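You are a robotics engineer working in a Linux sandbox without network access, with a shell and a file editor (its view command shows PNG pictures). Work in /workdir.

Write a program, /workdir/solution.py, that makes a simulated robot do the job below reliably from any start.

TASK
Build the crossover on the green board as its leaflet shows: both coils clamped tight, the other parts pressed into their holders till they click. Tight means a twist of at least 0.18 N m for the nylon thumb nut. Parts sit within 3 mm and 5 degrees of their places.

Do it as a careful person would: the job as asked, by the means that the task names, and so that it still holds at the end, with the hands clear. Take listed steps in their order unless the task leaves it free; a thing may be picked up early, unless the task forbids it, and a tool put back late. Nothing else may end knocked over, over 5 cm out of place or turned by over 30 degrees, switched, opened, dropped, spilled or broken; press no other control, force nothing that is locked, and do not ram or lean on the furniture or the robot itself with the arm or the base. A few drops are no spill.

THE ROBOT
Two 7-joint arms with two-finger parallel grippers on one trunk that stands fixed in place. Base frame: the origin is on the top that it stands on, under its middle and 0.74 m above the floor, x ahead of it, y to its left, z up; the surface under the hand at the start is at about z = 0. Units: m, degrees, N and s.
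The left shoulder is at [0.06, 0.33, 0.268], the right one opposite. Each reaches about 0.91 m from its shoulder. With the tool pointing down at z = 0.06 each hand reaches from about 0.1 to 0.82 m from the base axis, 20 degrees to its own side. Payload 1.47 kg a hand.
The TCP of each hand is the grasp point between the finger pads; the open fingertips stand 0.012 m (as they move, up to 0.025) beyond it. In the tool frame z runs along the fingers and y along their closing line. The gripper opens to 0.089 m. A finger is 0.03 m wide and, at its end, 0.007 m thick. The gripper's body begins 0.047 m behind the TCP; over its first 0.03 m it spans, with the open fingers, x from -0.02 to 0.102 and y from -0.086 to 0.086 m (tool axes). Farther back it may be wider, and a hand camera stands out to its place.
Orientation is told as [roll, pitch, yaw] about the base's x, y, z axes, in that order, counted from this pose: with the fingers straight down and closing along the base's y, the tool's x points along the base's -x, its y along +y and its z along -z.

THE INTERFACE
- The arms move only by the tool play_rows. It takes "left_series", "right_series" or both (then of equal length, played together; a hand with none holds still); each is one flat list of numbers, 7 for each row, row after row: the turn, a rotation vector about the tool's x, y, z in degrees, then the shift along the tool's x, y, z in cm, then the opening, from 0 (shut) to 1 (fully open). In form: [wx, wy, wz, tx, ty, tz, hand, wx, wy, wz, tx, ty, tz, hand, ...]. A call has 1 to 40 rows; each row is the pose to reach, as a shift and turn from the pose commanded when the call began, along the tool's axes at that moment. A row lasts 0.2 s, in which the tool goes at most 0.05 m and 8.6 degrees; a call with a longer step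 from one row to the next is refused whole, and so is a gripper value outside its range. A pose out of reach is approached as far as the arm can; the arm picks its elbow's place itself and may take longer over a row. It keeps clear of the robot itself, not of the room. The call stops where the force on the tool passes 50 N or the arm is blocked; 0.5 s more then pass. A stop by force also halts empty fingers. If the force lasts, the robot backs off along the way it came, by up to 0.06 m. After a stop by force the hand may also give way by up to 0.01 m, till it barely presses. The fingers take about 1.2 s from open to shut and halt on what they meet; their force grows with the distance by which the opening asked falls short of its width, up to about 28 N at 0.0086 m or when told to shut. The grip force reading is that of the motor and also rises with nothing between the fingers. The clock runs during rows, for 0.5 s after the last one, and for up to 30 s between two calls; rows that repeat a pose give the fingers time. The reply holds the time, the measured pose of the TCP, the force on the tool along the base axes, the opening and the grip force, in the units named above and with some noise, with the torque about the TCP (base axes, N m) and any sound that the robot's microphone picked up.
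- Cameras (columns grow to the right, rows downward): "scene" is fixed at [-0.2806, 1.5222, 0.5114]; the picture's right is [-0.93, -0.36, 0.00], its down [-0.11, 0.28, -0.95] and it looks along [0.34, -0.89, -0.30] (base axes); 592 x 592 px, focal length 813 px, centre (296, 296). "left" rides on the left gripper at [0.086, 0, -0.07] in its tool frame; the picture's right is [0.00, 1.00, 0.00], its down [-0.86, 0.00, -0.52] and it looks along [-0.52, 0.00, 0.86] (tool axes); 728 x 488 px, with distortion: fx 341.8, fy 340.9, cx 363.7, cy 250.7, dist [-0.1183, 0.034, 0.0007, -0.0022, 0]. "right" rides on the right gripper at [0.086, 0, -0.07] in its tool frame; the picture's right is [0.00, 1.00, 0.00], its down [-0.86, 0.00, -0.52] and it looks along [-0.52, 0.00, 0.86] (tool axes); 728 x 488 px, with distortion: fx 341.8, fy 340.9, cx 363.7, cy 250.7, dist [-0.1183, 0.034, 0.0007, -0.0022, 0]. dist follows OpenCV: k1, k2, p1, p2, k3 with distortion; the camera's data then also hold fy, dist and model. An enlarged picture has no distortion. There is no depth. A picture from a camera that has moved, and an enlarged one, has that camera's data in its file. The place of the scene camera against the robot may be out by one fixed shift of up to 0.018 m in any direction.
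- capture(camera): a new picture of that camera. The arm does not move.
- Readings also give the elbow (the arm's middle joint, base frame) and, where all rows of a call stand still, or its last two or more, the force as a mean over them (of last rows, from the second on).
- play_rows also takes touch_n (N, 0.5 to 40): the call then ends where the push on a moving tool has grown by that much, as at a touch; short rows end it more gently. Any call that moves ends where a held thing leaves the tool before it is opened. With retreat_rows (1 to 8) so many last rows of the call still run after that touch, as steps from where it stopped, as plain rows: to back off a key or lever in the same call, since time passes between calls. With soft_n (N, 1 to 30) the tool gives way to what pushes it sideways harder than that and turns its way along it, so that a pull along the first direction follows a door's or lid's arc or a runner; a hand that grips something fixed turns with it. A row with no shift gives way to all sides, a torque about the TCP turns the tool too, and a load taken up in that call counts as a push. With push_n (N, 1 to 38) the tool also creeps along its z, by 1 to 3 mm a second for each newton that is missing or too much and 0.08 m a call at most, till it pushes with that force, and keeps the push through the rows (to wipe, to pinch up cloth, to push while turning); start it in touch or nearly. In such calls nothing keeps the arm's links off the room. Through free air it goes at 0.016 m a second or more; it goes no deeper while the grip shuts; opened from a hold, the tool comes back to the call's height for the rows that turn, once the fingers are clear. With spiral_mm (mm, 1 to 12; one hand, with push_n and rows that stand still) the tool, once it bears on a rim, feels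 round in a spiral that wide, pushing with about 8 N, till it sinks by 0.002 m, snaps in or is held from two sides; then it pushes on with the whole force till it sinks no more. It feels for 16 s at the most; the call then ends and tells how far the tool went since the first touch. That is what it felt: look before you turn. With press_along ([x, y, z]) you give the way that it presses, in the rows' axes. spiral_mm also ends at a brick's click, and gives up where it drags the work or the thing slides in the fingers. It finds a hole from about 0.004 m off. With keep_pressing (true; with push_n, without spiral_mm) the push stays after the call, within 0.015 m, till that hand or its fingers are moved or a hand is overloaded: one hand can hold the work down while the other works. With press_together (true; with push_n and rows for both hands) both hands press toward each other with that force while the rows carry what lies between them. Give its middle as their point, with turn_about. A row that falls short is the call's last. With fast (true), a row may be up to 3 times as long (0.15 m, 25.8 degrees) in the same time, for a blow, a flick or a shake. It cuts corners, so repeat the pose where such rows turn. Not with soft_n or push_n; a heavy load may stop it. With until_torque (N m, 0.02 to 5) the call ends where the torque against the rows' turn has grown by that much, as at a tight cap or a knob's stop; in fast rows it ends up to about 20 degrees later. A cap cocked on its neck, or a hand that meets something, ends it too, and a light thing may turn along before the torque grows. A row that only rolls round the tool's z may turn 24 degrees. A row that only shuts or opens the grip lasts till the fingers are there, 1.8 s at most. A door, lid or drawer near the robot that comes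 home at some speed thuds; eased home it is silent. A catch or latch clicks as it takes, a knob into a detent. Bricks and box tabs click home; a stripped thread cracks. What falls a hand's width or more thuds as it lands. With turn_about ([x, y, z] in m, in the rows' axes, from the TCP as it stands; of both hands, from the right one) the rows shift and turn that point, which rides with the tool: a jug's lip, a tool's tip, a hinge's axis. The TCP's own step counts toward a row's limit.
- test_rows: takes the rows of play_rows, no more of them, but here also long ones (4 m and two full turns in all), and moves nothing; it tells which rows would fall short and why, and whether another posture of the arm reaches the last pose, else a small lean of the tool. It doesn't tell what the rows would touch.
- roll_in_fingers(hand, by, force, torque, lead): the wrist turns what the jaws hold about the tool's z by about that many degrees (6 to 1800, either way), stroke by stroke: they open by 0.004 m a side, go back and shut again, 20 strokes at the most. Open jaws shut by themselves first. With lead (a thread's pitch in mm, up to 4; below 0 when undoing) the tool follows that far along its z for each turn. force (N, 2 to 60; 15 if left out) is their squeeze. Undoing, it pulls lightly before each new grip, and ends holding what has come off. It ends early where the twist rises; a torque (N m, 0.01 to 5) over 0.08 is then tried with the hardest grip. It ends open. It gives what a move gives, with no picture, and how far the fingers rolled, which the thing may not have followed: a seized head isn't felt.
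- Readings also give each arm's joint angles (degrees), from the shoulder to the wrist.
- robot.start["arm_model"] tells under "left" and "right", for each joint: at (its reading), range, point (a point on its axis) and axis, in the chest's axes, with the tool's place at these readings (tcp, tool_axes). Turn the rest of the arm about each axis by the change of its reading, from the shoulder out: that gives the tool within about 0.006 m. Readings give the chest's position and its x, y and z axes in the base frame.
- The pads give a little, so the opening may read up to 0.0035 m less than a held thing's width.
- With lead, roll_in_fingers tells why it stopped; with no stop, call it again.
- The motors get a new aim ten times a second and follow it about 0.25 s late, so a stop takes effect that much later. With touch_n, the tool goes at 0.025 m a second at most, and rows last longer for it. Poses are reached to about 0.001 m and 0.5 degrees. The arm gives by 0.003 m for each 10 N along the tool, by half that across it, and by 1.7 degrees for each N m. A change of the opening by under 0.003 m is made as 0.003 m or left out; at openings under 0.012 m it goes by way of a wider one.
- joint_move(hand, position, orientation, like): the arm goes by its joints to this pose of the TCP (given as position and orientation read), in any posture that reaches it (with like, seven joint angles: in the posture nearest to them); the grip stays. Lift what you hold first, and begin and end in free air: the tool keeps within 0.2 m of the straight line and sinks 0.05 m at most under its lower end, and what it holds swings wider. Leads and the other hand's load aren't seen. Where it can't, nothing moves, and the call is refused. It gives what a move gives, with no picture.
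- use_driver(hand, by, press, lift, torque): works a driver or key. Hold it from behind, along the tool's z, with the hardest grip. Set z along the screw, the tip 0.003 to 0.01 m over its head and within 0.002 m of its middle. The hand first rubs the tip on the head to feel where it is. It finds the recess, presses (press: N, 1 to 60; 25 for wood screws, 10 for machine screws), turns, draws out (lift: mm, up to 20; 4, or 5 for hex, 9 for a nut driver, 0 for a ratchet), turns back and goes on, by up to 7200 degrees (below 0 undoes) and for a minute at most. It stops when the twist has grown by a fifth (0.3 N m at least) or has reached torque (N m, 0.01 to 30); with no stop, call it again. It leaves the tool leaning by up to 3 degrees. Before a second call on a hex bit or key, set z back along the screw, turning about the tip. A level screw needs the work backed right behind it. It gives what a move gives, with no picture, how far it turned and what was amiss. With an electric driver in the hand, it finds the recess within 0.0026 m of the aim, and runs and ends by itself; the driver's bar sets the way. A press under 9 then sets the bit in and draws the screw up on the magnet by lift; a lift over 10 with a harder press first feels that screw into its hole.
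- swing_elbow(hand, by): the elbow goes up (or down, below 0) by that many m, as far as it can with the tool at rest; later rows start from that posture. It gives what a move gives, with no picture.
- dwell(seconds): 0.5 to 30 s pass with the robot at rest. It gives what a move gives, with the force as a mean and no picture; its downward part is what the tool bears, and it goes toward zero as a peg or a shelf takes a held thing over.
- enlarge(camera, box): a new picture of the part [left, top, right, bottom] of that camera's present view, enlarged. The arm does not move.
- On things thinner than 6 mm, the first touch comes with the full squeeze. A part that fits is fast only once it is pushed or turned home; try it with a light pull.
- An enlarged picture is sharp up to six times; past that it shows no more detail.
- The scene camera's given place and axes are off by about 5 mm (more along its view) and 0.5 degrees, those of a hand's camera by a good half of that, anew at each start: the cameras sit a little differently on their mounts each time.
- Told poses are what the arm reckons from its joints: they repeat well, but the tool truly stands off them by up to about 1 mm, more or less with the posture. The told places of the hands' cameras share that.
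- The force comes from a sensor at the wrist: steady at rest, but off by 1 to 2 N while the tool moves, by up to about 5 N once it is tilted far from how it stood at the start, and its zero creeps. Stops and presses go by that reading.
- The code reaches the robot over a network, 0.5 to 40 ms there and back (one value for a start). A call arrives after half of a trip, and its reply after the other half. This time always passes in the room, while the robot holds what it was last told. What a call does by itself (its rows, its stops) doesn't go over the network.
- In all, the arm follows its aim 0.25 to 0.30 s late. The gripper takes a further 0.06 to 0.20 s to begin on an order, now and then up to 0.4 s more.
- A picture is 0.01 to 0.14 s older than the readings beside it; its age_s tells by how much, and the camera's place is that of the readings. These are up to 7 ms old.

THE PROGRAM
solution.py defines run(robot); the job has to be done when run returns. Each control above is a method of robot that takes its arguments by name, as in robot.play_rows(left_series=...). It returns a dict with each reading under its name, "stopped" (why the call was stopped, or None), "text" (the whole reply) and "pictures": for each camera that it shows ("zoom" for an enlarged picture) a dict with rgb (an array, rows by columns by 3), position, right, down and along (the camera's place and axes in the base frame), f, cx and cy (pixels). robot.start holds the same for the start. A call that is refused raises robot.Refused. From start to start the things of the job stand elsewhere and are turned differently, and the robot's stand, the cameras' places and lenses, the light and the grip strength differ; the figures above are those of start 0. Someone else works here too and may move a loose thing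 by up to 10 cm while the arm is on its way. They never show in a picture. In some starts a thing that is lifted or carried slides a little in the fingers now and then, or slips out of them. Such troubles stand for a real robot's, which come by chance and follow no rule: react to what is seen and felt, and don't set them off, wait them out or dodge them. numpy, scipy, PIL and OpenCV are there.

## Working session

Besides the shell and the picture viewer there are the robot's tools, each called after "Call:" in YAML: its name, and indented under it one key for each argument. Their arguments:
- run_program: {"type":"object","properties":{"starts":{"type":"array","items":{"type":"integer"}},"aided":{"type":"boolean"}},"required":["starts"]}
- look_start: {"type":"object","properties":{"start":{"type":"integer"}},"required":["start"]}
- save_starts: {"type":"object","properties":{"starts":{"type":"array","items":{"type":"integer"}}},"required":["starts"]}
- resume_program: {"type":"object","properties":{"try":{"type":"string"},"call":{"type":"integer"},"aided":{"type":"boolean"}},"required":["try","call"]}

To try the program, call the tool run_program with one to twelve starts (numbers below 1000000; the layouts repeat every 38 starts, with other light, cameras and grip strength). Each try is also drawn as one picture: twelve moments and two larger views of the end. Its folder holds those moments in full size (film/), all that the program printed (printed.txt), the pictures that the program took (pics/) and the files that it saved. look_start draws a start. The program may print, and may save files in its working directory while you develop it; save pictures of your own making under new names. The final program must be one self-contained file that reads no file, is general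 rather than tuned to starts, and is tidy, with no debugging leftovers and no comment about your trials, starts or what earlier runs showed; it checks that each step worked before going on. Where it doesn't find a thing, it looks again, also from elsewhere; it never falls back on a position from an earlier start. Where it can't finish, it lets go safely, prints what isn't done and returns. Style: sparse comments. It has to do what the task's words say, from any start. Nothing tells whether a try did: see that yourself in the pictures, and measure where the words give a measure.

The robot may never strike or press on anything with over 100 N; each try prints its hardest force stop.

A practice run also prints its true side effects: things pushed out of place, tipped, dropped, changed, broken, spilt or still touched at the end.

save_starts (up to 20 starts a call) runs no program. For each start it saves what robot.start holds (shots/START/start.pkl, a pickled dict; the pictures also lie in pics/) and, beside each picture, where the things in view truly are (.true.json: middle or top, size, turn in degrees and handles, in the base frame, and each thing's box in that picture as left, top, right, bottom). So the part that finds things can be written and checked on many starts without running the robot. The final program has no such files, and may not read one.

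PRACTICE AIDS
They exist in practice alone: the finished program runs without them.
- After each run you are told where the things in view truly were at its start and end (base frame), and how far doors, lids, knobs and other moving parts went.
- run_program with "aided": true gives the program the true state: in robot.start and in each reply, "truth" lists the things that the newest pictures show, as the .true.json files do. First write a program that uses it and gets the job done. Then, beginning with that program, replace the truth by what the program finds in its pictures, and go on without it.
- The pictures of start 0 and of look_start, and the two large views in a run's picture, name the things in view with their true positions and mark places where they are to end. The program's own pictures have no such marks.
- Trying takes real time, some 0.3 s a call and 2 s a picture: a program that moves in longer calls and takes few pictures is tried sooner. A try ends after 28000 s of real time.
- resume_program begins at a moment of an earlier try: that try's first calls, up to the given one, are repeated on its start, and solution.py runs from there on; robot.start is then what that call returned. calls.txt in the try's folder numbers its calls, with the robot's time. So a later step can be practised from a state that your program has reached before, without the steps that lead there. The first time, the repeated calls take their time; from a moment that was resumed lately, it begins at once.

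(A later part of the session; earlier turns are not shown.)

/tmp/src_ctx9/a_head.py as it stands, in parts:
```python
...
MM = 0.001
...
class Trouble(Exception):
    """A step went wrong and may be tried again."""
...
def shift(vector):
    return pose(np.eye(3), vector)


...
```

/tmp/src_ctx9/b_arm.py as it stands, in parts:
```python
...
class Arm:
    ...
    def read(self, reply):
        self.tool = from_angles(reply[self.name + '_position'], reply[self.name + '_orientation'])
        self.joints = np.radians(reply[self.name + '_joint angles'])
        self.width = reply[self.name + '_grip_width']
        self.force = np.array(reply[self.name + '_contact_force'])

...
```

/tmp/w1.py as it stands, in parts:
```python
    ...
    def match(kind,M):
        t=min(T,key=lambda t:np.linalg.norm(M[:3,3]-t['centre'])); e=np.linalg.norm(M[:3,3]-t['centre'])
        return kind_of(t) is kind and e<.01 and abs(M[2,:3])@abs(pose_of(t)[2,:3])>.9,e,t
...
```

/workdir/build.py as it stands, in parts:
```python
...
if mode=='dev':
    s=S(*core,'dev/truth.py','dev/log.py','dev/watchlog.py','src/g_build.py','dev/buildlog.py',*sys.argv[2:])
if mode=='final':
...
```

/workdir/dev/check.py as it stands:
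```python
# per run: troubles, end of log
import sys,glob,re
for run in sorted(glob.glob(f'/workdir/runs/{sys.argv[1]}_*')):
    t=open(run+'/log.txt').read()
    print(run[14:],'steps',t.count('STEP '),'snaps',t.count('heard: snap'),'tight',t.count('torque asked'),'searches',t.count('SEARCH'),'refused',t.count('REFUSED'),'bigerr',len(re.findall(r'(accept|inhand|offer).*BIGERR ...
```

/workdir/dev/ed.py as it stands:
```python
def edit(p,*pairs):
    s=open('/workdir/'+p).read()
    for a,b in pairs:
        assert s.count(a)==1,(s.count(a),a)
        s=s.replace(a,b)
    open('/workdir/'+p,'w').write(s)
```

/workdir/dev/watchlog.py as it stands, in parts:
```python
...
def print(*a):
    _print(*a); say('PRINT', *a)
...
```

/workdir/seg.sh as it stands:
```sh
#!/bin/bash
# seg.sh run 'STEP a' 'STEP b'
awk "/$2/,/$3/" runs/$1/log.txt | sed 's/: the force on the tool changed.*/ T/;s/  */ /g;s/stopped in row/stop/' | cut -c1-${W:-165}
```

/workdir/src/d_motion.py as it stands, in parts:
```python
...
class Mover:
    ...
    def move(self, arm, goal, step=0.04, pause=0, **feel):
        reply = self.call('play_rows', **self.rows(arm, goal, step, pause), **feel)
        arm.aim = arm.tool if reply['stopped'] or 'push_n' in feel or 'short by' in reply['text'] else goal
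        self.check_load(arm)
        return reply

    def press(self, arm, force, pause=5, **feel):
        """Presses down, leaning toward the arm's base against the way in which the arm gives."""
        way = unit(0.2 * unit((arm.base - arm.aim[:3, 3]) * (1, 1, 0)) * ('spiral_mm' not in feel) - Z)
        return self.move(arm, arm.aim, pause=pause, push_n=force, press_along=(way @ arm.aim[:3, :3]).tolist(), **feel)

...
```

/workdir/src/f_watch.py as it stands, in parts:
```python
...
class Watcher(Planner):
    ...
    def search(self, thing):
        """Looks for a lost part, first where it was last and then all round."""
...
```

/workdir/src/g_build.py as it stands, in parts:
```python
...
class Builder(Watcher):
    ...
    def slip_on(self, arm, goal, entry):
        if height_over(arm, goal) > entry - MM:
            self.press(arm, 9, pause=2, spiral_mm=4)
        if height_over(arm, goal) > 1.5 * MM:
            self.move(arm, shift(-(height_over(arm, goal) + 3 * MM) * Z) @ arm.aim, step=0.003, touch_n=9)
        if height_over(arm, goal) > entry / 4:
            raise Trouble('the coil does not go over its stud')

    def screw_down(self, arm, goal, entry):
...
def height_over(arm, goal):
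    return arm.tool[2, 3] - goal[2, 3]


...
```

Call:
run_program:
  starts: [245,246,247,248,249,250,251,252]
  aided: true

```text
start 245: the program ran to its end; ended at 1052 s after 420 calls; force stops 0; side effects: none; picture: runs/040_start245/film.png
truly, at the start (base frame, m): large coil middle [0.297, 0.176, 0.014], turned 43.0 degrees; small coil middle [0.408, -0.277, 0.01], turned -155.0 degrees; nylon thumb nut middle [0.271, -0.436, 0.008], turned -36.0 degrees; nylon thumb nut middle [0.016, 0.131, 0.008], turned 147.0 degrees; ceramic resistor middle [0.431, 0.142, 0.007], turned 65.0 degrees; ceramic resistor middle [0.182, -0.326, 0.006], turned 40.0 degrees; terminal plug middle [0.14, -0.049, 0.007], turned 118.0 degrees; terminal plug middle [0.207, 0.143, 0.007], turned 0.0 degrees; film capacitor middle [0.065, -0.115, 0.011], turned 149.0 degrees; film capacitor middle [0.493, 0.255, 0.008], turned -169.0 degrees; round capacitor middle [0.35, -0.394, 0.015], turned 115.0 degrees; round capacitor middle [0.07, 0.124, 0.011], turned -84.0 degrees; crossover leaflet middle [0.596, -0.021, 0.133], turned -81.0 degrees; crossover board middle [0.3, -0.08, 0.035], turned -90.0 degrees; driver cover middle [0.29, 0.675, 0.022], turned -90.0 degrees
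truly, at the end (base frame, m): large coil middle [0.335, 0.0, 0.035], turned 49.0 degrees; small coil middle [0.342, -0.168, 0.031], turned -145.0 degrees; nylon thumb nut middle [0.335, 0.0, 0.057], turned 76.0 degrees; nylon thumb nut middle [0.342, -0.168, 0.049], turned 132.0 degrees; ceramic resistor middle [0.292, -0.088, 0.031], turned 90.0 degrees; ceramic resistor middle [0.248, -0.088, 0.03], turned 90.0 degrees; terminal plug middle [0.244, -0.168, 0.032], turned 90.0 degrees; terminal plug middle [0.236, 0.008, 0.032], turned 90.0 degrees; film capacitor middle [0.274, -0.002, 0.037], turned 90.0 degrees; film capacitor middle [0.288, -0.166, 0.034], turned 90.0 degrees; round capacitor middle [0.346, -0.068, 0.044], turned -46.0 degrees; round capacitor middle [0.346, -0.116, 0.039], turned -8.0 degrees; window brace middle [0.239, -0.535, 0.047], turned -90.0 degrees; window brace middle [0.291, -0.535, 0.047], turned -90.0 degrees; brace rack middle [0.265, -0.535, 0.014], turned -90.0 degrees; driver cover middle [0.29, 0.675, 0.022], turned -90.0 degrees
L1: the coil does not go over its stud
C2: the fingers did not close on the black capacitor

start 246: the program ran to its end; ended at 1016 s after 391 calls; force stops 0; side effects: none; picture: runs/040_start246/film.png
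truly, at the start (base frame, m): large coil middle [0.398, 0.128, 0.014], turned -168.0 degrees; small coil middle [0.29, -0.39, 0.01], turned -105.0 degrees; nylon thumb nut middle [0.46, 0.009, 0.008], turned 15.0 degrees; nylon thumb nut middle [0.009, 0.117, 0.008], turned 15.0 degrees; ceramic resistor middle [0.299, 0.104, 0.007], turned 29.0 degrees; ceramic resistor middle [0.098, -0.123, 0.006], turned 98.0 degrees; terminal plug middle [0.137, -0.034, 0.007], turned -61.0 degrees; terminal plug middle [0.304, 0.283, 0.007], turned -156.0 degrees; film capacitor middle [0.129, -0.256, 0.011], turned 90.0 degrees; film capacitor middle [0.251, 0.223, 0.008], turned -133.0 degrees; round capacitor middle [0.348, -0.264, 0.015], turned -88.0 degrees; round capacitor middle [0.341, 0.206, 0.011], turned 16.0 degrees; crossover board middle [0.3, -0.08, 0.035], turned -90.0 degrees; crossover leaflet middle [0.614, -0.101, 0.133], turned -87.0 degrees
truly, at the end (base frame, m): large coil middle [0.335, 0.0, 0.035], turned -158.0 degrees; small coil middle [0.342, -0.169, 0.031], turned -61.0 degrees; nylon thumb nut middle [0.335, 0.0, 0.057], turned 15.0 degrees; nylon thumb nut middle [0.342, -0.168, 0.049], turned -50.0 degrees; ceramic resistor middle [0.292, -0.088, 0.031], turned 90.0 degrees; ceramic resistor middle [0.248, -0.088, 0.03], turned 90.0 degrees; terminal plug middle [0.244, -0.168, 0.032], turned 90.0 degrees; terminal plug middle [0.236, 0.008, 0.032], turned 90.0 degrees; film capacitor middle [0.274, -0.002, 0.037], turned 90.0 degrees; film capacitor middle [0.288, -0.166, 0.034], turned 90.0 degrees; round capacitor middle [0.346, -0.068, 0.044], turned 131.0 degrees; round capacitor middle [0.346, -0.116, 0.039], turned 21.0 degrees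; window brace middle [0.239, -0.535, 0.047], turned -90.0 degrees; window brace middle [0.291, -0.535, 0.047], turned -90.0 degrees; brace rack middle [0.265, -0.535, 0.014], turned -90.0 degrees; felt pad middle [0.38, -0.585, 0.01], turned 90.0 degrees
R2: the fingers did not close on the green resistor

start 247: the program ran to its end; ended at 1045 s after 402 calls; force stops 0; side effects: none; picture: runs/040_start247/film.png
truly, at the start (base frame, m): large coil middle [0.356, 0.259, 0.014], turned -137.0 degrees; small coil middle [0.344, -0.125, 0.01], turned -21.0 degrees; nylon thumb nut middle [0.052, -0.182, 0.008], turned -50.0 degrees; nylon thumb nut middle [0.283, 0.45, 0.008], turned 38.0 degrees; ceramic resistor middle [0.523, 0.336, 0.007], turned 4.0 degrees; ceramic resistor middle [0.433, -0.094, 0.006], turned 71.0 degrees; terminal plug middle [0.158, -0.178, 0.007], turned 40.0 degrees; terminal plug middle [0.375, 0.354, 0.007], turned 70.0 degrees; film capacitor middle [0.123, 0.047, 0.011], turned -21.0 degrees; film capacitor middle [0.441, 0.299, 0.008], turned 124.0 degrees; round capacitor middle [0.435, 0.06, 0.015], turned -72.0 degrees; round capacitor middle [0.201, 0.231, 0.011], turned -96.0 degrees; crossover leaflet middle [0.604, 0.037, 0.133], turned -96.0 degrees; crossover board middle [0.3, 0.07, 0.035], turned -90.0 degrees
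truly, at the end (base frame, m): large coil middle [0.335, 0.15, 0.035], turned -149.0 degrees; small coil middle [0.341, -0.018, 0.031], turned -8.0 degrees; nylon thumb nut middle [0.342, -0.018, 0.049], turned -126.0 degrees; nylon thumb nut middle [0.335, 0.15, 0.057], turned 0.0 degrees; ceramic resistor middle [0.292, 0.062, 0.031], turned 90.0 degrees; ceramic resistor middle [0.248, 0.062, 0.03], turned 90.0 degrees; terminal plug middle [0.244, -0.018, 0.032], turned 90.0 degrees; terminal plug middle [0.236, 0.158, 0.032], turned 90.0 degrees; film capacitor middle [0.274, 0.148, 0.037], turned 90.0 degrees; film capacitor middle [0.288, -0.016, 0.034], turned 90.0 degrees; round capacitor middle [0.346, 0.082, 0.044], turned 147.0 degrees; round capacitor middle [0.345, 0.034, 0.039], turned -33.0 degrees; small speaker cabinet middle [0.28, -0.66, 0.05], turned -90.0 degrees; window brace middle [0.239, -0.385, 0.047], turned -90.0 degrees; window brace middle [0.291, -0.385, 0.047], turned -90.0 degrees; brace rack middle [0.265, -0.385, 0.014], turned -90.0 degrees

start 248: the program ran to its end; ended at 1048 s after 418 calls; force stops 0; side effects: none; picture: runs/040_start248/film.png
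truly, at the start (base frame, m): large coil middle [0.421, 0.264, 0.014], turned -47.0 degrees; small coil middle [0.439, 0.049, 0.01], turned -164.0 degrees; nylon thumb nut middle [0.396, -0.22, 0.008], turned -2.0 degrees; nylon thumb nut middle [0.43, 0.112, 0.008], turned 152.0 degrees; ceramic resistor middle [0.341, 0.374, 0.007], turned 78.0 degrees; ceramic resistor middle [0.103, -0.074, 0.006], turned -20.0 degrees; terminal plug middle [0.028, -0.206, 0.007], turned -170.0 degrees; terminal plug middle [0.337, 0.476, 0.007], turned 90.0 degrees; film capacitor middle [0.336, -0.1, 0.011], turned 155.0 degrees; film capacitor middle [0.175, 0.335, 0.008], turned -24.0 degrees; round capacitor middle [0.417, -0.026, 0.015], turned -72.0 degrees; round capacitor middle [0.337, 0.294, 0.011], turned 101.0 degrees; crossover leaflet middle [0.598, 0.059, 0.133], turned -85.0 degrees; crossover board middle [0.3, 0.07, 0.035], turned -90.0 degrees
truly, at the end (base frame, m): large coil middle [0.335, 0.15, 0.035], turned -61.0 degrees; small coil middle [0.342, -0.017, 0.031], turned -152.0 degrees; nylon thumb nut middle [0.335, 0.15, 0.057], turned -54.0 degrees; nylon thumb nut middle [0.342, -0.018, 0.049], turned 117.0 degrees; ceramic resistor middle [0.292, 0.062, 0.031], turned 90.0 degrees; ceramic resistor middle [0.248, 0.062, 0.03], turned 90.0 degrees; terminal plug middle [0.244, -0.018, 0.032], turned 90.0 degrees; terminal plug middle [0.236, 0.158, 0.032], turned 90.0 degrees; film capacitor middle [0.274, 0.148, 0.037], turned 90.0 degrees; film capacitor middle [0.288, -0.016, 0.034], turned 90.0 degrees; round capacitor middle [0.345, 0.082, 0.044], turned 50.0 degrees; round capacitor middle [0.345, 0.034, 0.039], turned 22.0 degrees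; small speaker cabinet middle [0.28, -0.66, 0.05], turned -90.0 degrees; window brace middle [0.239, -0.385, 0.047], turned -90.0 degrees; window brace middle [0.291, -0.385, 0.047], turned -90.0 degrees; brace rack middle [0.265, -0.385, 0.014], turned -90.0 degrees
L2: the fingers did not close on the thumb nut

start 249: the program ran to its end; ended at 1081 s after 422 calls; force stops 0; side effects: none; picture: runs/040_start249/film.png
truly, at the start (base frame, m): large coil middle [0.286, 0.148, 0.014], turned 15.0 degrees; small coil middle [0.442, -0.091, 0.01], turned 1.0 degrees; nylon thumb nut middle [0.094, -0.196, 0.008], turned 17.0 degrees; nylon thumb nut middle [0.375, 0.306, 0.008], turned 176.0 degrees; ceramic resistor middle [0.319, 0.231, 0.007], turned -176.0 degrees; ceramic resistor middle [0.281, -0.251, 0.006], turned 78.0 degrees; terminal plug middle [0.169, -0.132, 0.007], turned 83.0 degrees; terminal plug middle [0.466, 0.111, 0.007], turned 161.0 degrees; film capacitor middle [0.138, -0.41, 0.011], turned 29.0 degrees; film capacitor middle [0.156, 0.233, 0.008], turned 106.0 degrees; round capacitor middle [0.382, -0.256, 0.015], turned 30.0 degrees; round capacitor middle [0.134, -0.055, 0.011], turned 81.0 degrees; crossover board middle [0.3, -0.08, 0.035], turned -90.0 degrees; crossover leaflet middle [0.601, 0.032, 0.133], turned -91.0 degrees
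truly, at the end (base frame, m): large coil middle [0.335, 0.0, 0.035], turned -7.0 degrees; small coil middle [0.342, -0.168, 0.031], turned 4.0 degrees; nylon thumb nut middle [0.342, -0.168, 0.049], turned 104.0 degrees; nylon thumb nut middle [0.335, 0.0, 0.057], turned 138.0 degrees; ceramic resistor middle [0.292, -0.088, 0.031], turned 90.0 degrees; ceramic resistor middle [0.248, -0.088, 0.03], turned 90.0 degrees; terminal plug middle [0.244, -0.168, 0.032], turned 90.0 degrees; terminal plug middle [0.236, 0.008, 0.032], turned 90.0 degrees; film capacitor middle [0.274, -0.002, 0.037], turned 90.0 degrees; film capacitor middle [0.288, -0.166, 0.034], turned 90.0 degrees; round capacitor middle [0.346, -0.068, 0.044], turned 40.0 degrees; round capacitor middle [0.346, -0.116, 0.039], turned -8.0 degrees; window brace middle [0.239, -0.535, 0.047], turned -90.0 degrees; window brace middle [0.291, -0.535, 0.047], turned -90.0 degrees; brace rack middle [0.265, -0.535, 0.014], turned -90.0 degrees; driver cover middle [0.29, 0.675, 0.022], turned -90.0 degrees

start 250: the program ran to its end; ended at 1017 s after 402 calls; force stops 0; side effects: none; picture: runs/040_start250/film.png
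truly, at the start (base frame, m): large coil middle [0.322, 0.024, 0.014], turned -49.0 degrees; small coil middle [0.377, -0.362, 0.01], turned 104.0 degrees; nylon thumb nut middle [0.196, -0.347, 0.008], turned 21.0 degrees; nylon thumb nut middle [0.201, 0.134, 0.008], turned 67.0 degrees; ceramic resistor middle [0.332, 0.215, 0.007], turned 129.0 degrees; ceramic resistor middle [0.274, -0.472, 0.006], turned 86.0 degrees; terminal plug middle [0.466, -0.193, 0.007], turned -66.0 degrees; terminal plug middle [0.185, 0.047, 0.007], turned -117.0 degrees; film capacitor middle [0.446, -0.286, 0.011], turned 5.0 degrees; film capacitor middle [0.444, 0.114, 0.008], turned -66.0 degrees; round capacitor middle [0.378, -0.446, 0.015], turned 35.0 degrees; round capacitor middle [0.12, 0.026, 0.011], turned -123.0 degrees; crossover leaflet middle [0.617, -0.164, 0.133], turned -89.0 degrees; crossover board middle [0.3, -0.18, 0.035], turned -90.0 degrees
truly, at the end (base frame, m): large coil middle [0.335, -0.1, 0.035], turned -52.0 degrees; small coil middle [0.342, -0.267, 0.031], turned 120.0 degrees; nylon thumb nut middle [0.342, -0.268, 0.049], turned -48.0 degrees; nylon thumb nut middle [0.335, -0.1, 0.057], turned -10.0 degrees; ceramic resistor middle [0.292, -0.187, 0.031], turned 90.0 degrees; ceramic resistor middle [0.248, -0.187, 0.03], turned 90.0 degrees; terminal plug middle [0.244, -0.267, 0.032], turned 90.0 degrees; terminal plug middle [0.236, -0.091, 0.032], turned 90.0 degrees; film capacitor middle [0.274, -0.101, 0.037], turned 90.0 degrees; film capacitor middle [0.288, -0.265, 0.034], turned 90.0 degrees; round capacitor middle [0.346, -0.168, 0.044], turned -41.0 degrees; round capacitor middle [0.346, -0.216, 0.039], turned 32.0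 degrees; window brace middle [0.239, -0.635, 0.047], turned -90.0 degrees; window brace middle [0.291, -0.635, 0.047], turned -90.0 degrees; driver cover middle [0.29, 0.575, 0.022], turned -90.0 degrees; brace rack middle [0.265, -0.635, 0.014], turned -90.0 degrees
L1: the large coil slipped out of the right hand

start 251: the program ran to its end; ended at 1053 s after 411 calls; force stops 0; side effects: none; picture: runs/040_start251/film.png
truly, at the start (base frame, m): large coil middle [0.223, 0.055, 0.014], turned -179.0 degrees; small coil middle [0.429, -0.42, 0.01], turned -131.0 degrees; nylon thumb nut middle [0.128, -0.422, 0.008], turned 67.0 degrees; nylon thumb nut middle [0.235, 0.251, 0.008], turned 47.0 degrees; ceramic resistor middle [0.384, 0.116, 0.007], turned -164.0 degrees; ceramic resistor middle [0.43, -0.278, 0.006], turned 128.0 degrees; terminal plug middle [0.341, -0.345, 0.007], turned -89.0 degrees; terminal plug middle [0.288, 0.106, 0.007], turned -110.0 degrees; film capacitor middle [0.254, -0.337, 0.011], turned -82.0 degrees; film capacitor middle [0.24, 0.145, 0.008], turned -179.0 degrees; round capacitor middle [0.334, -0.466, 0.015], turned 156.0 degrees; round capacitor middle [0.496, 0.056, 0.011], turned 173.0 degrees; crossover leaflet middle [0.598, -0.207, 0.133], turned -93.0 degrees; crossover board middle [0.3, -0.13, 0.035], turned -90.0 degrees; felt pad middle [0.385, -0.54, 0.01], turned 90.0 degrees
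truly, at the end (base frame, m): large coil middle [0.334, -0.05, 0.035], turned 167.0 degrees; small coil middle [0.342, -0.217, 0.031], turned -105.0 degrees; nylon thumb nut middle [0.342, -0.218, 0.049], turned -146.0 degrees; nylon thumb nut middle [0.335, -0.05, 0.057], turned 97.0 degrees; ceramic resistor middle [0.292, -0.138, 0.031], turned 90.0 degrees; ceramic resistor middle [0.248, -0.138, 0.03], turned 90.0 degrees; terminal plug middle [0.244, -0.218, 0.032], turned 90.0 degrees; terminal plug middle [0.236, -0.042, 0.032], turned 90.0 degrees; film capacitor middle [0.274, -0.052, 0.037], turned 90.0 degrees; film capacitor middle [0.288, -0.216, 0.034], turned 90.0 degrees; round capacitor middle [0.346, -0.118, 0.044], turned -79.0 degrees; round capacitor middle [0.346, -0.166, 0.039], turned -20.0 degrees; window brace middle [0.239, -0.585, 0.047], turned -90.0 degrees; window brace middle [0.291, -0.585, 0.047], turned -90.0 degrees; brace rack middle [0.265, -0.585, 0.014], turned -90.0 degrees; felt pad middle [0.385, -0.54, 0.01], turned 90.0 degrees

start 252: the program ran to its end; ended at 1124 s after 431 calls; force stops 0; side effects: none; picture: runs/040_start252/film.png
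truly, at the start (base frame, m): large coil middle [0.383, 0.542, 0.014], turned -6.0 degrees; small coil middle [0.115, 0.003, 0.01], turned 16.0 degrees; nylon thumb nut middle [0.247, -0.011, 0.008], turned -153.0 degrees; nylon thumb nut middle [0.291, 0.524, 0.008], turned -44.0 degrees; ceramic resistor middle [0.457, 0.346, 0.007], turned 92.0 degrees; ceramic resistor middle [0.306, -0.075, 0.006], turned -152.0 degrees; terminal plug middle [0.159, 0.101, 0.007], turned -60.0 degrees; terminal plug middle [0.338, 0.36, 0.007], turned 111.0 degrees; film capacitor middle [0.1, -0.069, 0.011], turned 107.0 degrees; film capacitor middle [0.21, 0.421, 0.008], turned -90.0 degrees; round capacitor middle [0.158, 0.213, 0.015], turned 145.0 degrees; round capacitor middle [0.16, 0.438, 0.011], turned 107.0 degrees; crossover leaflet middle [0.607, 0.115, 0.133], turned -94.0 degrees; crossover board middle [0.3, 0.17, 0.035], turned -90.0 degrees; felt pad middle [0.385, -0.24, 0.01], turned 90.0 degrees; felt pad middle [0.465, -0.295, 0.01], turned 90.0 degrees
truly, at the end (base frame, m): large coil middle [0.335, 0.249, 0.035], turned -101.0 degrees; small coil middle [0.341, 0.082, 0.031], turned 12.0 degrees; nylon thumb nut middle [0.335, 0.25, 0.057], turned -160.0 degrees; nylon thumb nut middle [0.342, 0.082, 0.049], turned 150.0 degrees; ceramic resistor middle [0.292, 0.162, 0.031], turned 90.0 degrees; ceramic resistor middle [0.248, 0.162, 0.03], turned 90.0 degrees; terminal plug middle [0.236, 0.258, 0.032], turned 90.0 degrees; terminal plug middle [0.244, 0.082, 0.032], turned 90.0 degrees; film capacitor middle [0.274, 0.248, 0.037], turned 90.0 degrees; film capacitor middle [0.288, 0.084, 0.034], turned 90.0 degrees; round capacitor middle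 [0.345, 0.181, 0.045], turned 61.0 degrees; round capacitor middle [0.346, 0.134, 0.039], turned 10.0 degrees; small speaker cabinet middle [0.28, -0.56, 0.05], turned -90.0 degrees; small baffle middle [0.45, -0.56, 0.028], turned -90.0 degrees; window brace middle [0.239, -0.285, 0.047], turned -90.0 degrees; window brace middle [0.291, -0.285, 0.047], turned -90.0 degrees
L1: the large coil slipped out of the left hand
```

```bash
cd /workdir; python3 dev/check.py 040; W=190 ./seg.sh 040_start245 'STEP L1 large' 'STEP L2 small' | tail -32; W=190 ./seg.sh 040_start252 'STEP C1' 'STEP C2' | tail -14
```

```text
040_start245 steps 12 snaps 8 tight 2 searches 1 refused 1 bigerr 0 limit 0 cpu 90
040_start246 steps 12 snaps 8 tight 2 searches 1 refused 0 bigerr 0 limit 0 cpu 89
040_start247 steps 12 snaps 8 tight 2 searches 0 refused 3 bigerr 0 limit 0 cpu 94
040_start248 steps 12 snaps 8 tight 2 searches 1 refused 1 bigerr 0 limit 0 cpu 93
040_start249 steps 12 snaps 8 tight 2 searches 0 refused 2 bigerr 0 limit 0 cpu 89
040_start250 steps 12 snaps 8 tight 2 searches 1 refused 5 bigerr 0 limit 0 cpu 79
040_start251 steps 12 snaps 8 tight 2 searches 0 refused 0 bigerr 0 limit 0 cpu 92
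040_start252 steps 12 snaps 8 tight 2 searches 1 refused 4 bigerr 0 limit 0 cpu 100
STEP L1 large coil cpu 33
 105.5 joint r [297.2 175.8 110.7] F [ 0.1 -0.2 -0.3] w88.8 g0 [62, 24, 3, 105, -1, 51, -80] 
 106.7 play_ r [297.4 175.9 111.7] F [ 0.1 -0.1 -0.1] w72.0 g0 
 pic 20 sight
 accept large coil merit 0.74 sure inf err [ 0.4 -0.1 0. ] dz0 dy0 tilt 0/0 
 107.8 play_ r [297.4 175.9 111.7] F [ 0.1 -0.1 -0.2] w72.0 g0 
 111.8 play_ r {'touch_n': 5} [297.5 175.7 26.3] F [-0.1 0. 0. ] w72.0 g0 
 113.7 play_ r [297.5 175.8 26.4] F [-0.5 -1.3 0.4] w57.2 g27 
 115.1 play_ r [297.3 175.6 111.1] F [ 0.2 -0.1 -3. ] w57.2 g27 
 117.9 joint r [335.5 1.5 132.4] F [ 0.1 -0.1 -3. ] w57.2 g28 [50, 0, 0, 133, 0, 46, -100] 
 pic 21 seat
 held q0.43 slid [ 0.1 -0. -0.6] rot [0. 0. 0.] 
 inhand large coil err [ 0. 0.6 -0.7] dz0 dy0 tilt 0/0 board [-0. -0.3]
 119.2 play_ r [334.8 -0.1 95.4] F [-0.1 -0.1 -3. ] w57.2 g28 
 121.5 play_ r {'touch_n': 4} [335.7 0.8 82.5] F [ 0.2 0. -3. ] w57.2 g28 stop 9 (right hand) T
 122.6 play_ r {'touch_n': 9} [335.7 0.8 82.4] F [ 0.1 0. -3. ] w57.2 g28 stop 3 (right hand) T
 123.6 play_ r [335.4 0.8 131.8] F [ 0.9 0.9 -8.3] w56.8 g28 
PRINT L1: the coil does not go over its stud
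 125.8 joint r [335.8 0.1 132. ] F [ 0. 0. -3.1] w56.8 g27 [49, 0, 1, 134, 0, 46, -100] 
 pic 22 seat
 held q0.41 slid [ 0.5 -0.1 3.2] rot [0. 0. 0.] SLID
 inhand large coil err [ 1. -0.2 -1. ] dz0 dy0 tilt 0/1 board [0.2 0.3]
 127.1 play_ r [335.9 0. 99.5] F [ 0.2 0. -3.5] w56.8 g28 
 132.7 play_ r {'touch_n': 4} [336.3 0.1 51.3] F [ 0.3 -0.1 -2.4] w56.8 g27 stop 26 (right hand) T
 133.9 play_ r [336.3 0.1 51.4] F [ 0. -0.1 0. ] w64.4 g0 
 135.1 play_ r [336.2 -0.5 135. ] F [ 0.4 0.4 -0.3] w64.4 g0 
STEP L2 small coil cpu 36
1013.1 play_ l [330.4 120. 198.2] F [-0.9 -0.3 -0.7] w43.2 g0 
1016.2 joint l [239.6 540.3 400.1] F [-0.8 -0.5 -0.6] w43.2 g0 [-50, -36, 0, 121, 0, 96, -60] 
1017.6 joint r [345.4 182.8 157.5] F [-0.2 -0.6 -0.6] w30.0 g28 [59, 26, 2, 94, -1, 60, -88] 
 pic 63 seat
 held q0.52 slid [-0.6 0.3 1.3] rot [0. 0. 0.] 
 inhand blue capacitor err [ 0.1 0.6 -1.1] dz1 dy0 tilt 0/1 board [ 0.2 -0.5]
1019.9 play_ r [345.9 182.8 95.4] F [-0.2 -0.3 -0.6] w30.0 g28 
1022.1 play_ r {'touch_n': 4} [345.1 182.9 83.1] F [-0.5 -0.3 -0.2] w30.0 g28 stop 9 (right hand) T
1023.9 play_ r {'push_n': 12} [345. 182.7 79.1] F [-1.9 -3.8 12.4] w30.0 g28 
1040.7 play_ r {'push_n': 26, 'spiral_mm': 4} [348.3 179.6 77.5] F [ 1.2 -3.4 12.6] w30.0 g27 the right tool went since the first touch: [0.0033, -0.0032, -0.0014]
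1042.5 play_ r {'push_n': 26} [345.6 181.5 70.2] F [-2. -2. 23.8] w30.0 g27 heard: snap
1044.8 play_ r [345.2 181.2 69.3] F [ 0. -0.2 -0.3] w38.7 g0 
1046.0 play_ r [343. 176.8 141.6] F [-0.4 -0.3 -0.6] w38.7 g0 
STEP C2 black capacitor cpu 90
```

```bash
cd /workdir; cat > /tmp/c5.py <<'E'
import glob,re
n=0
for run in sorted(glob.glob('/workdir/runs/0[2-4]*_*')):
    try: t=open(run+'/log.txt').read()
    except: continue
    for seg in t.split('STEP ')[1:]:
        if 'coil' not in seg.split('\n')[0]: continue
        for s in seg.split(' seat\n')[1:]:
            L=[l for l in s.split('\n') if re.match(r' *[\d.]+ play',l)][:7]; out=[]
            for l in L[1:]:
                z=float(re.search(r'\[([^\]]*)\] F',l).group(1).split()[2]); F=float(re.search(r'F \[([^\]]*)\]',l).group(1).split()[2]); w=float(re.search(r' w([\d.]+)',l).group(1)); g=int(re.search(r' g(-?\d+)',l).group(1))
                out.append('%s%.1f/%.1f'%('S' if 'spiral' in l else 'T' if 'touch' in l else '',z,F))
                if g<5 or 'touch' not in l and 'spiral' not in l: break
            n+=1
            if len(out)>2 or 'PRINT' in s[:1500]: print(run[14:],seg[:2],' '.join(out))
print(n)
E
python3 /tmp/c5.py
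```

```text
025_start14 L1 T77.9/-3.2 T53.0/-2.4 52.9/0.2
027_start28 L2 T66.6/-1.0 T49.9/0.6 49.9/0.1
027_start31 L1 T83.0/-3.1 T47.6/-3.2 47.9/0.1
027_start9 L2 T77.3/-1.4 S48.2/5.7 48.2/-0.2
029_start33 L1 T49.0/-2.7 T49.0/-2.4 48.9/0.2
031_start27 L1 T72.7/-2.7 T47.3/4.8 47.3/0.5
032_start83 L1 T83.6/-2.8 T48.2/-2.5 48.2/0.2
032_start88 L2 T83.3/-0.4 S55.2/0.6 T55.1/0.9 136.9/-1.5
032_start88 L2 T81.9/-1.0 S54.6/0.8 T54.6/0.5 54.5/0.0
033_start125 L2 T54.3/0.4 T54.3/1.2 54.2/0.3
035_start152 L2 T76.7/-1.0 T49.7/1.1 49.8/0.8
035_start157 L2 T66.6/-1.0 T49.5/0.7 49.3/0.2
037_start137 L2 T80.6/0.8 S81.0/1.4 T80.2/1.5 134.6/-0.2
037_start137 L2 T80.3/0.2 S81.4/9.7 T80.9/0.0 134.4/-1.1
037_start137 L2 T80.3/0.3 S74.6/1.2 T73.2/1.0 134.4/-1.4
038_start195 L2 T67.4/-1.4 T50.4/-0.2 50.4/-0.3
040_start245 L1 T82.5/-3.0 T82.4/-3.0 131.8/-8.3
184
```

```bash
cd /workdir; cat > /tmp/e9.py <<'E'
from dev.ed import edit
edit('src/g_build.py',
("""        if height_over(arm, goal) > entry - MM:
            self.press(arm, 9, pause=2, spiral_mm=4)
        if height_over(arm, goal) > 1.5 * MM:
            self.move(arm, shift(-(height_over(arm, goal) + 3 * MM) * Z) @ arm.aim, step=0.003, touch_n=9)
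        if height_over(arm, goal) > entry / 4:
            raise Trouble('the coil does not go over its stud')
""","""        for force in (9, 14):
            if force > 9 or height_over(arm, goal) > entry - MM:
                self.press(arm, force, pause=2, spiral_mm=4)
            if height_over(arm, goal) > 1.5 * MM:
                self.move(arm, shift(-(height_over(arm, goal) + 3 * MM) * Z) @ arm.aim, step=0.003, touch_n=force)
            if height_over(arm, goal) < entry / 4:
                return
        raise Trouble('the coil does not go over its stud')
"""))
E
PYTHONPATH=. python3 /tmp/e9.py; python3 build.py dev && python3 dev/undefined.py; awk 'length>120' src/*.py; W=200 ./seg.sh 032_start88 'STEP L2 small' 'STEP L1 thumb' | tail -22
```

```text
undefined [] []
unused ['leaflet_of']
 162.1 joint r [ 471.8 -313.3 204.4] F [-0.1 -0.1 -0.9] w43.2 g27 [19, -27, -10, 160, 77, 3, -110] head pan, tilt: [-15.4, 67.3]
 164.3 joint r [ 342.1 -218.1 134.7] F [ 0.1 0.1 -1. ] w43.2 g27 [21, -25, 1, 158, 1, 47, -109] head pan, tilt: [-15.4, 67.3]
 pic 23 seat
 held q0.50 slid [-1.4 -0.1 2.6] rot [0. 0. 0.] 
 inhand small coil err [ 2.6 -0.3 -3.3] dz0 dy0 tilt 0/1 BIGERR board [-1.2 -0. ]
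 165.6 play_ r [ 340.7 -216.6 93.7] F [-0.1 -0.3 -1.2] w43.2 g28 head pan, tilt: [-15.4, 67.3]
 167.7 play_ r {'touch_n': 4} [ 340.5 -216.3 83.3] F [-0.7 1. -0.4] w43.2 g27 head pan, tilt: [-15.4, 67.3] | stop 8 (right hand) T
 171.2 play_ r {'push_n': 9, 'spiral_mm': 4} [ 339.7 -214.9 55.2] F [-0.1 -0.5 0.6] w43.2 g28 the right tool went since the first touch: [-0.0008, 0.0007, -0.0278] | head pan, tilt: [-15.4, 67.3] | st
 172.4 play_ r {'touch_n': 9} [ 339.8 -214.9 55.1] F [-0.5 -0.5 0.9] w43.2 g27 head pan, tilt: [-15.4, 67.3] | stop 2 (right hand) T
 173.5 play_ r [ 338.8 -215.3 136.9] F [-0.2 0. -1.5] w43.2 g27 head pan, tilt: [-15.4, 67.3]
PRINT L2: the coil does not go over its stud
 174.9 joint r [ 340.1 -216.3 137.8] F [ 0.3 0.1 -1.2] w43.2 g27 [22, -26, 0, 158, 0, 48, -109] head pan, tilt: [-15.4, 67.3]
 pic 24 seat
 held q0.48 slid [-1. -0. 0.6] rot [0. 0. 0.] 
 inhand small coil err [ 2.3 0.2 -2.7] dz0 dy0 tilt 0/1 BIGERR board [0.3 0. ]
 176.1 play_ r [ 340.1 -216.1 94.2] F [ 0.4 -0.2 -1.1] w43.2 g27 head pan, tilt: [-15.4, 67.3]
 178.2 play_ r {'touch_n': 4} [ 340.1 -215.7 81.9] F [-0.4 0.1 -1. ] w43.2 g27 head pan, tilt: [-15.4, 67.3] | stop 8 (right hand) T
 187.0 play_ r {'push_n': 9, 'spiral_mm': 4} [ 337.4 -214.3 54.6] F [ 0.3 -0.8 0.8] w43.2 g27 the right tool went since the first touch: [-0.0028, 0.0007, -0.0005] | head pan, tilt: [-15.4, 67.3] | st
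 188.2 play_ r {'touch_n': 9} [ 337.5 -214.1 54.6] F [-0.2 -0.1 0.5] w43.2 g27 head pan, tilt: [-15.4, 67.3] | stop 2 (right hand) T
 189.4 play_ r [ 337.5 -214.1 54.5] F [ 0.2 -0.3 0. ] w50.8 g0 head pan, tilt: [-15.4, 67.3]
 190.6 play_ r [ 337.7 -214.1 138.8] F [ 0. 0.2 -0.4] w50.8 g0 head pan, tilt: [-15.4, 67.3]
STEP L1 thumb nut cpu 30
```

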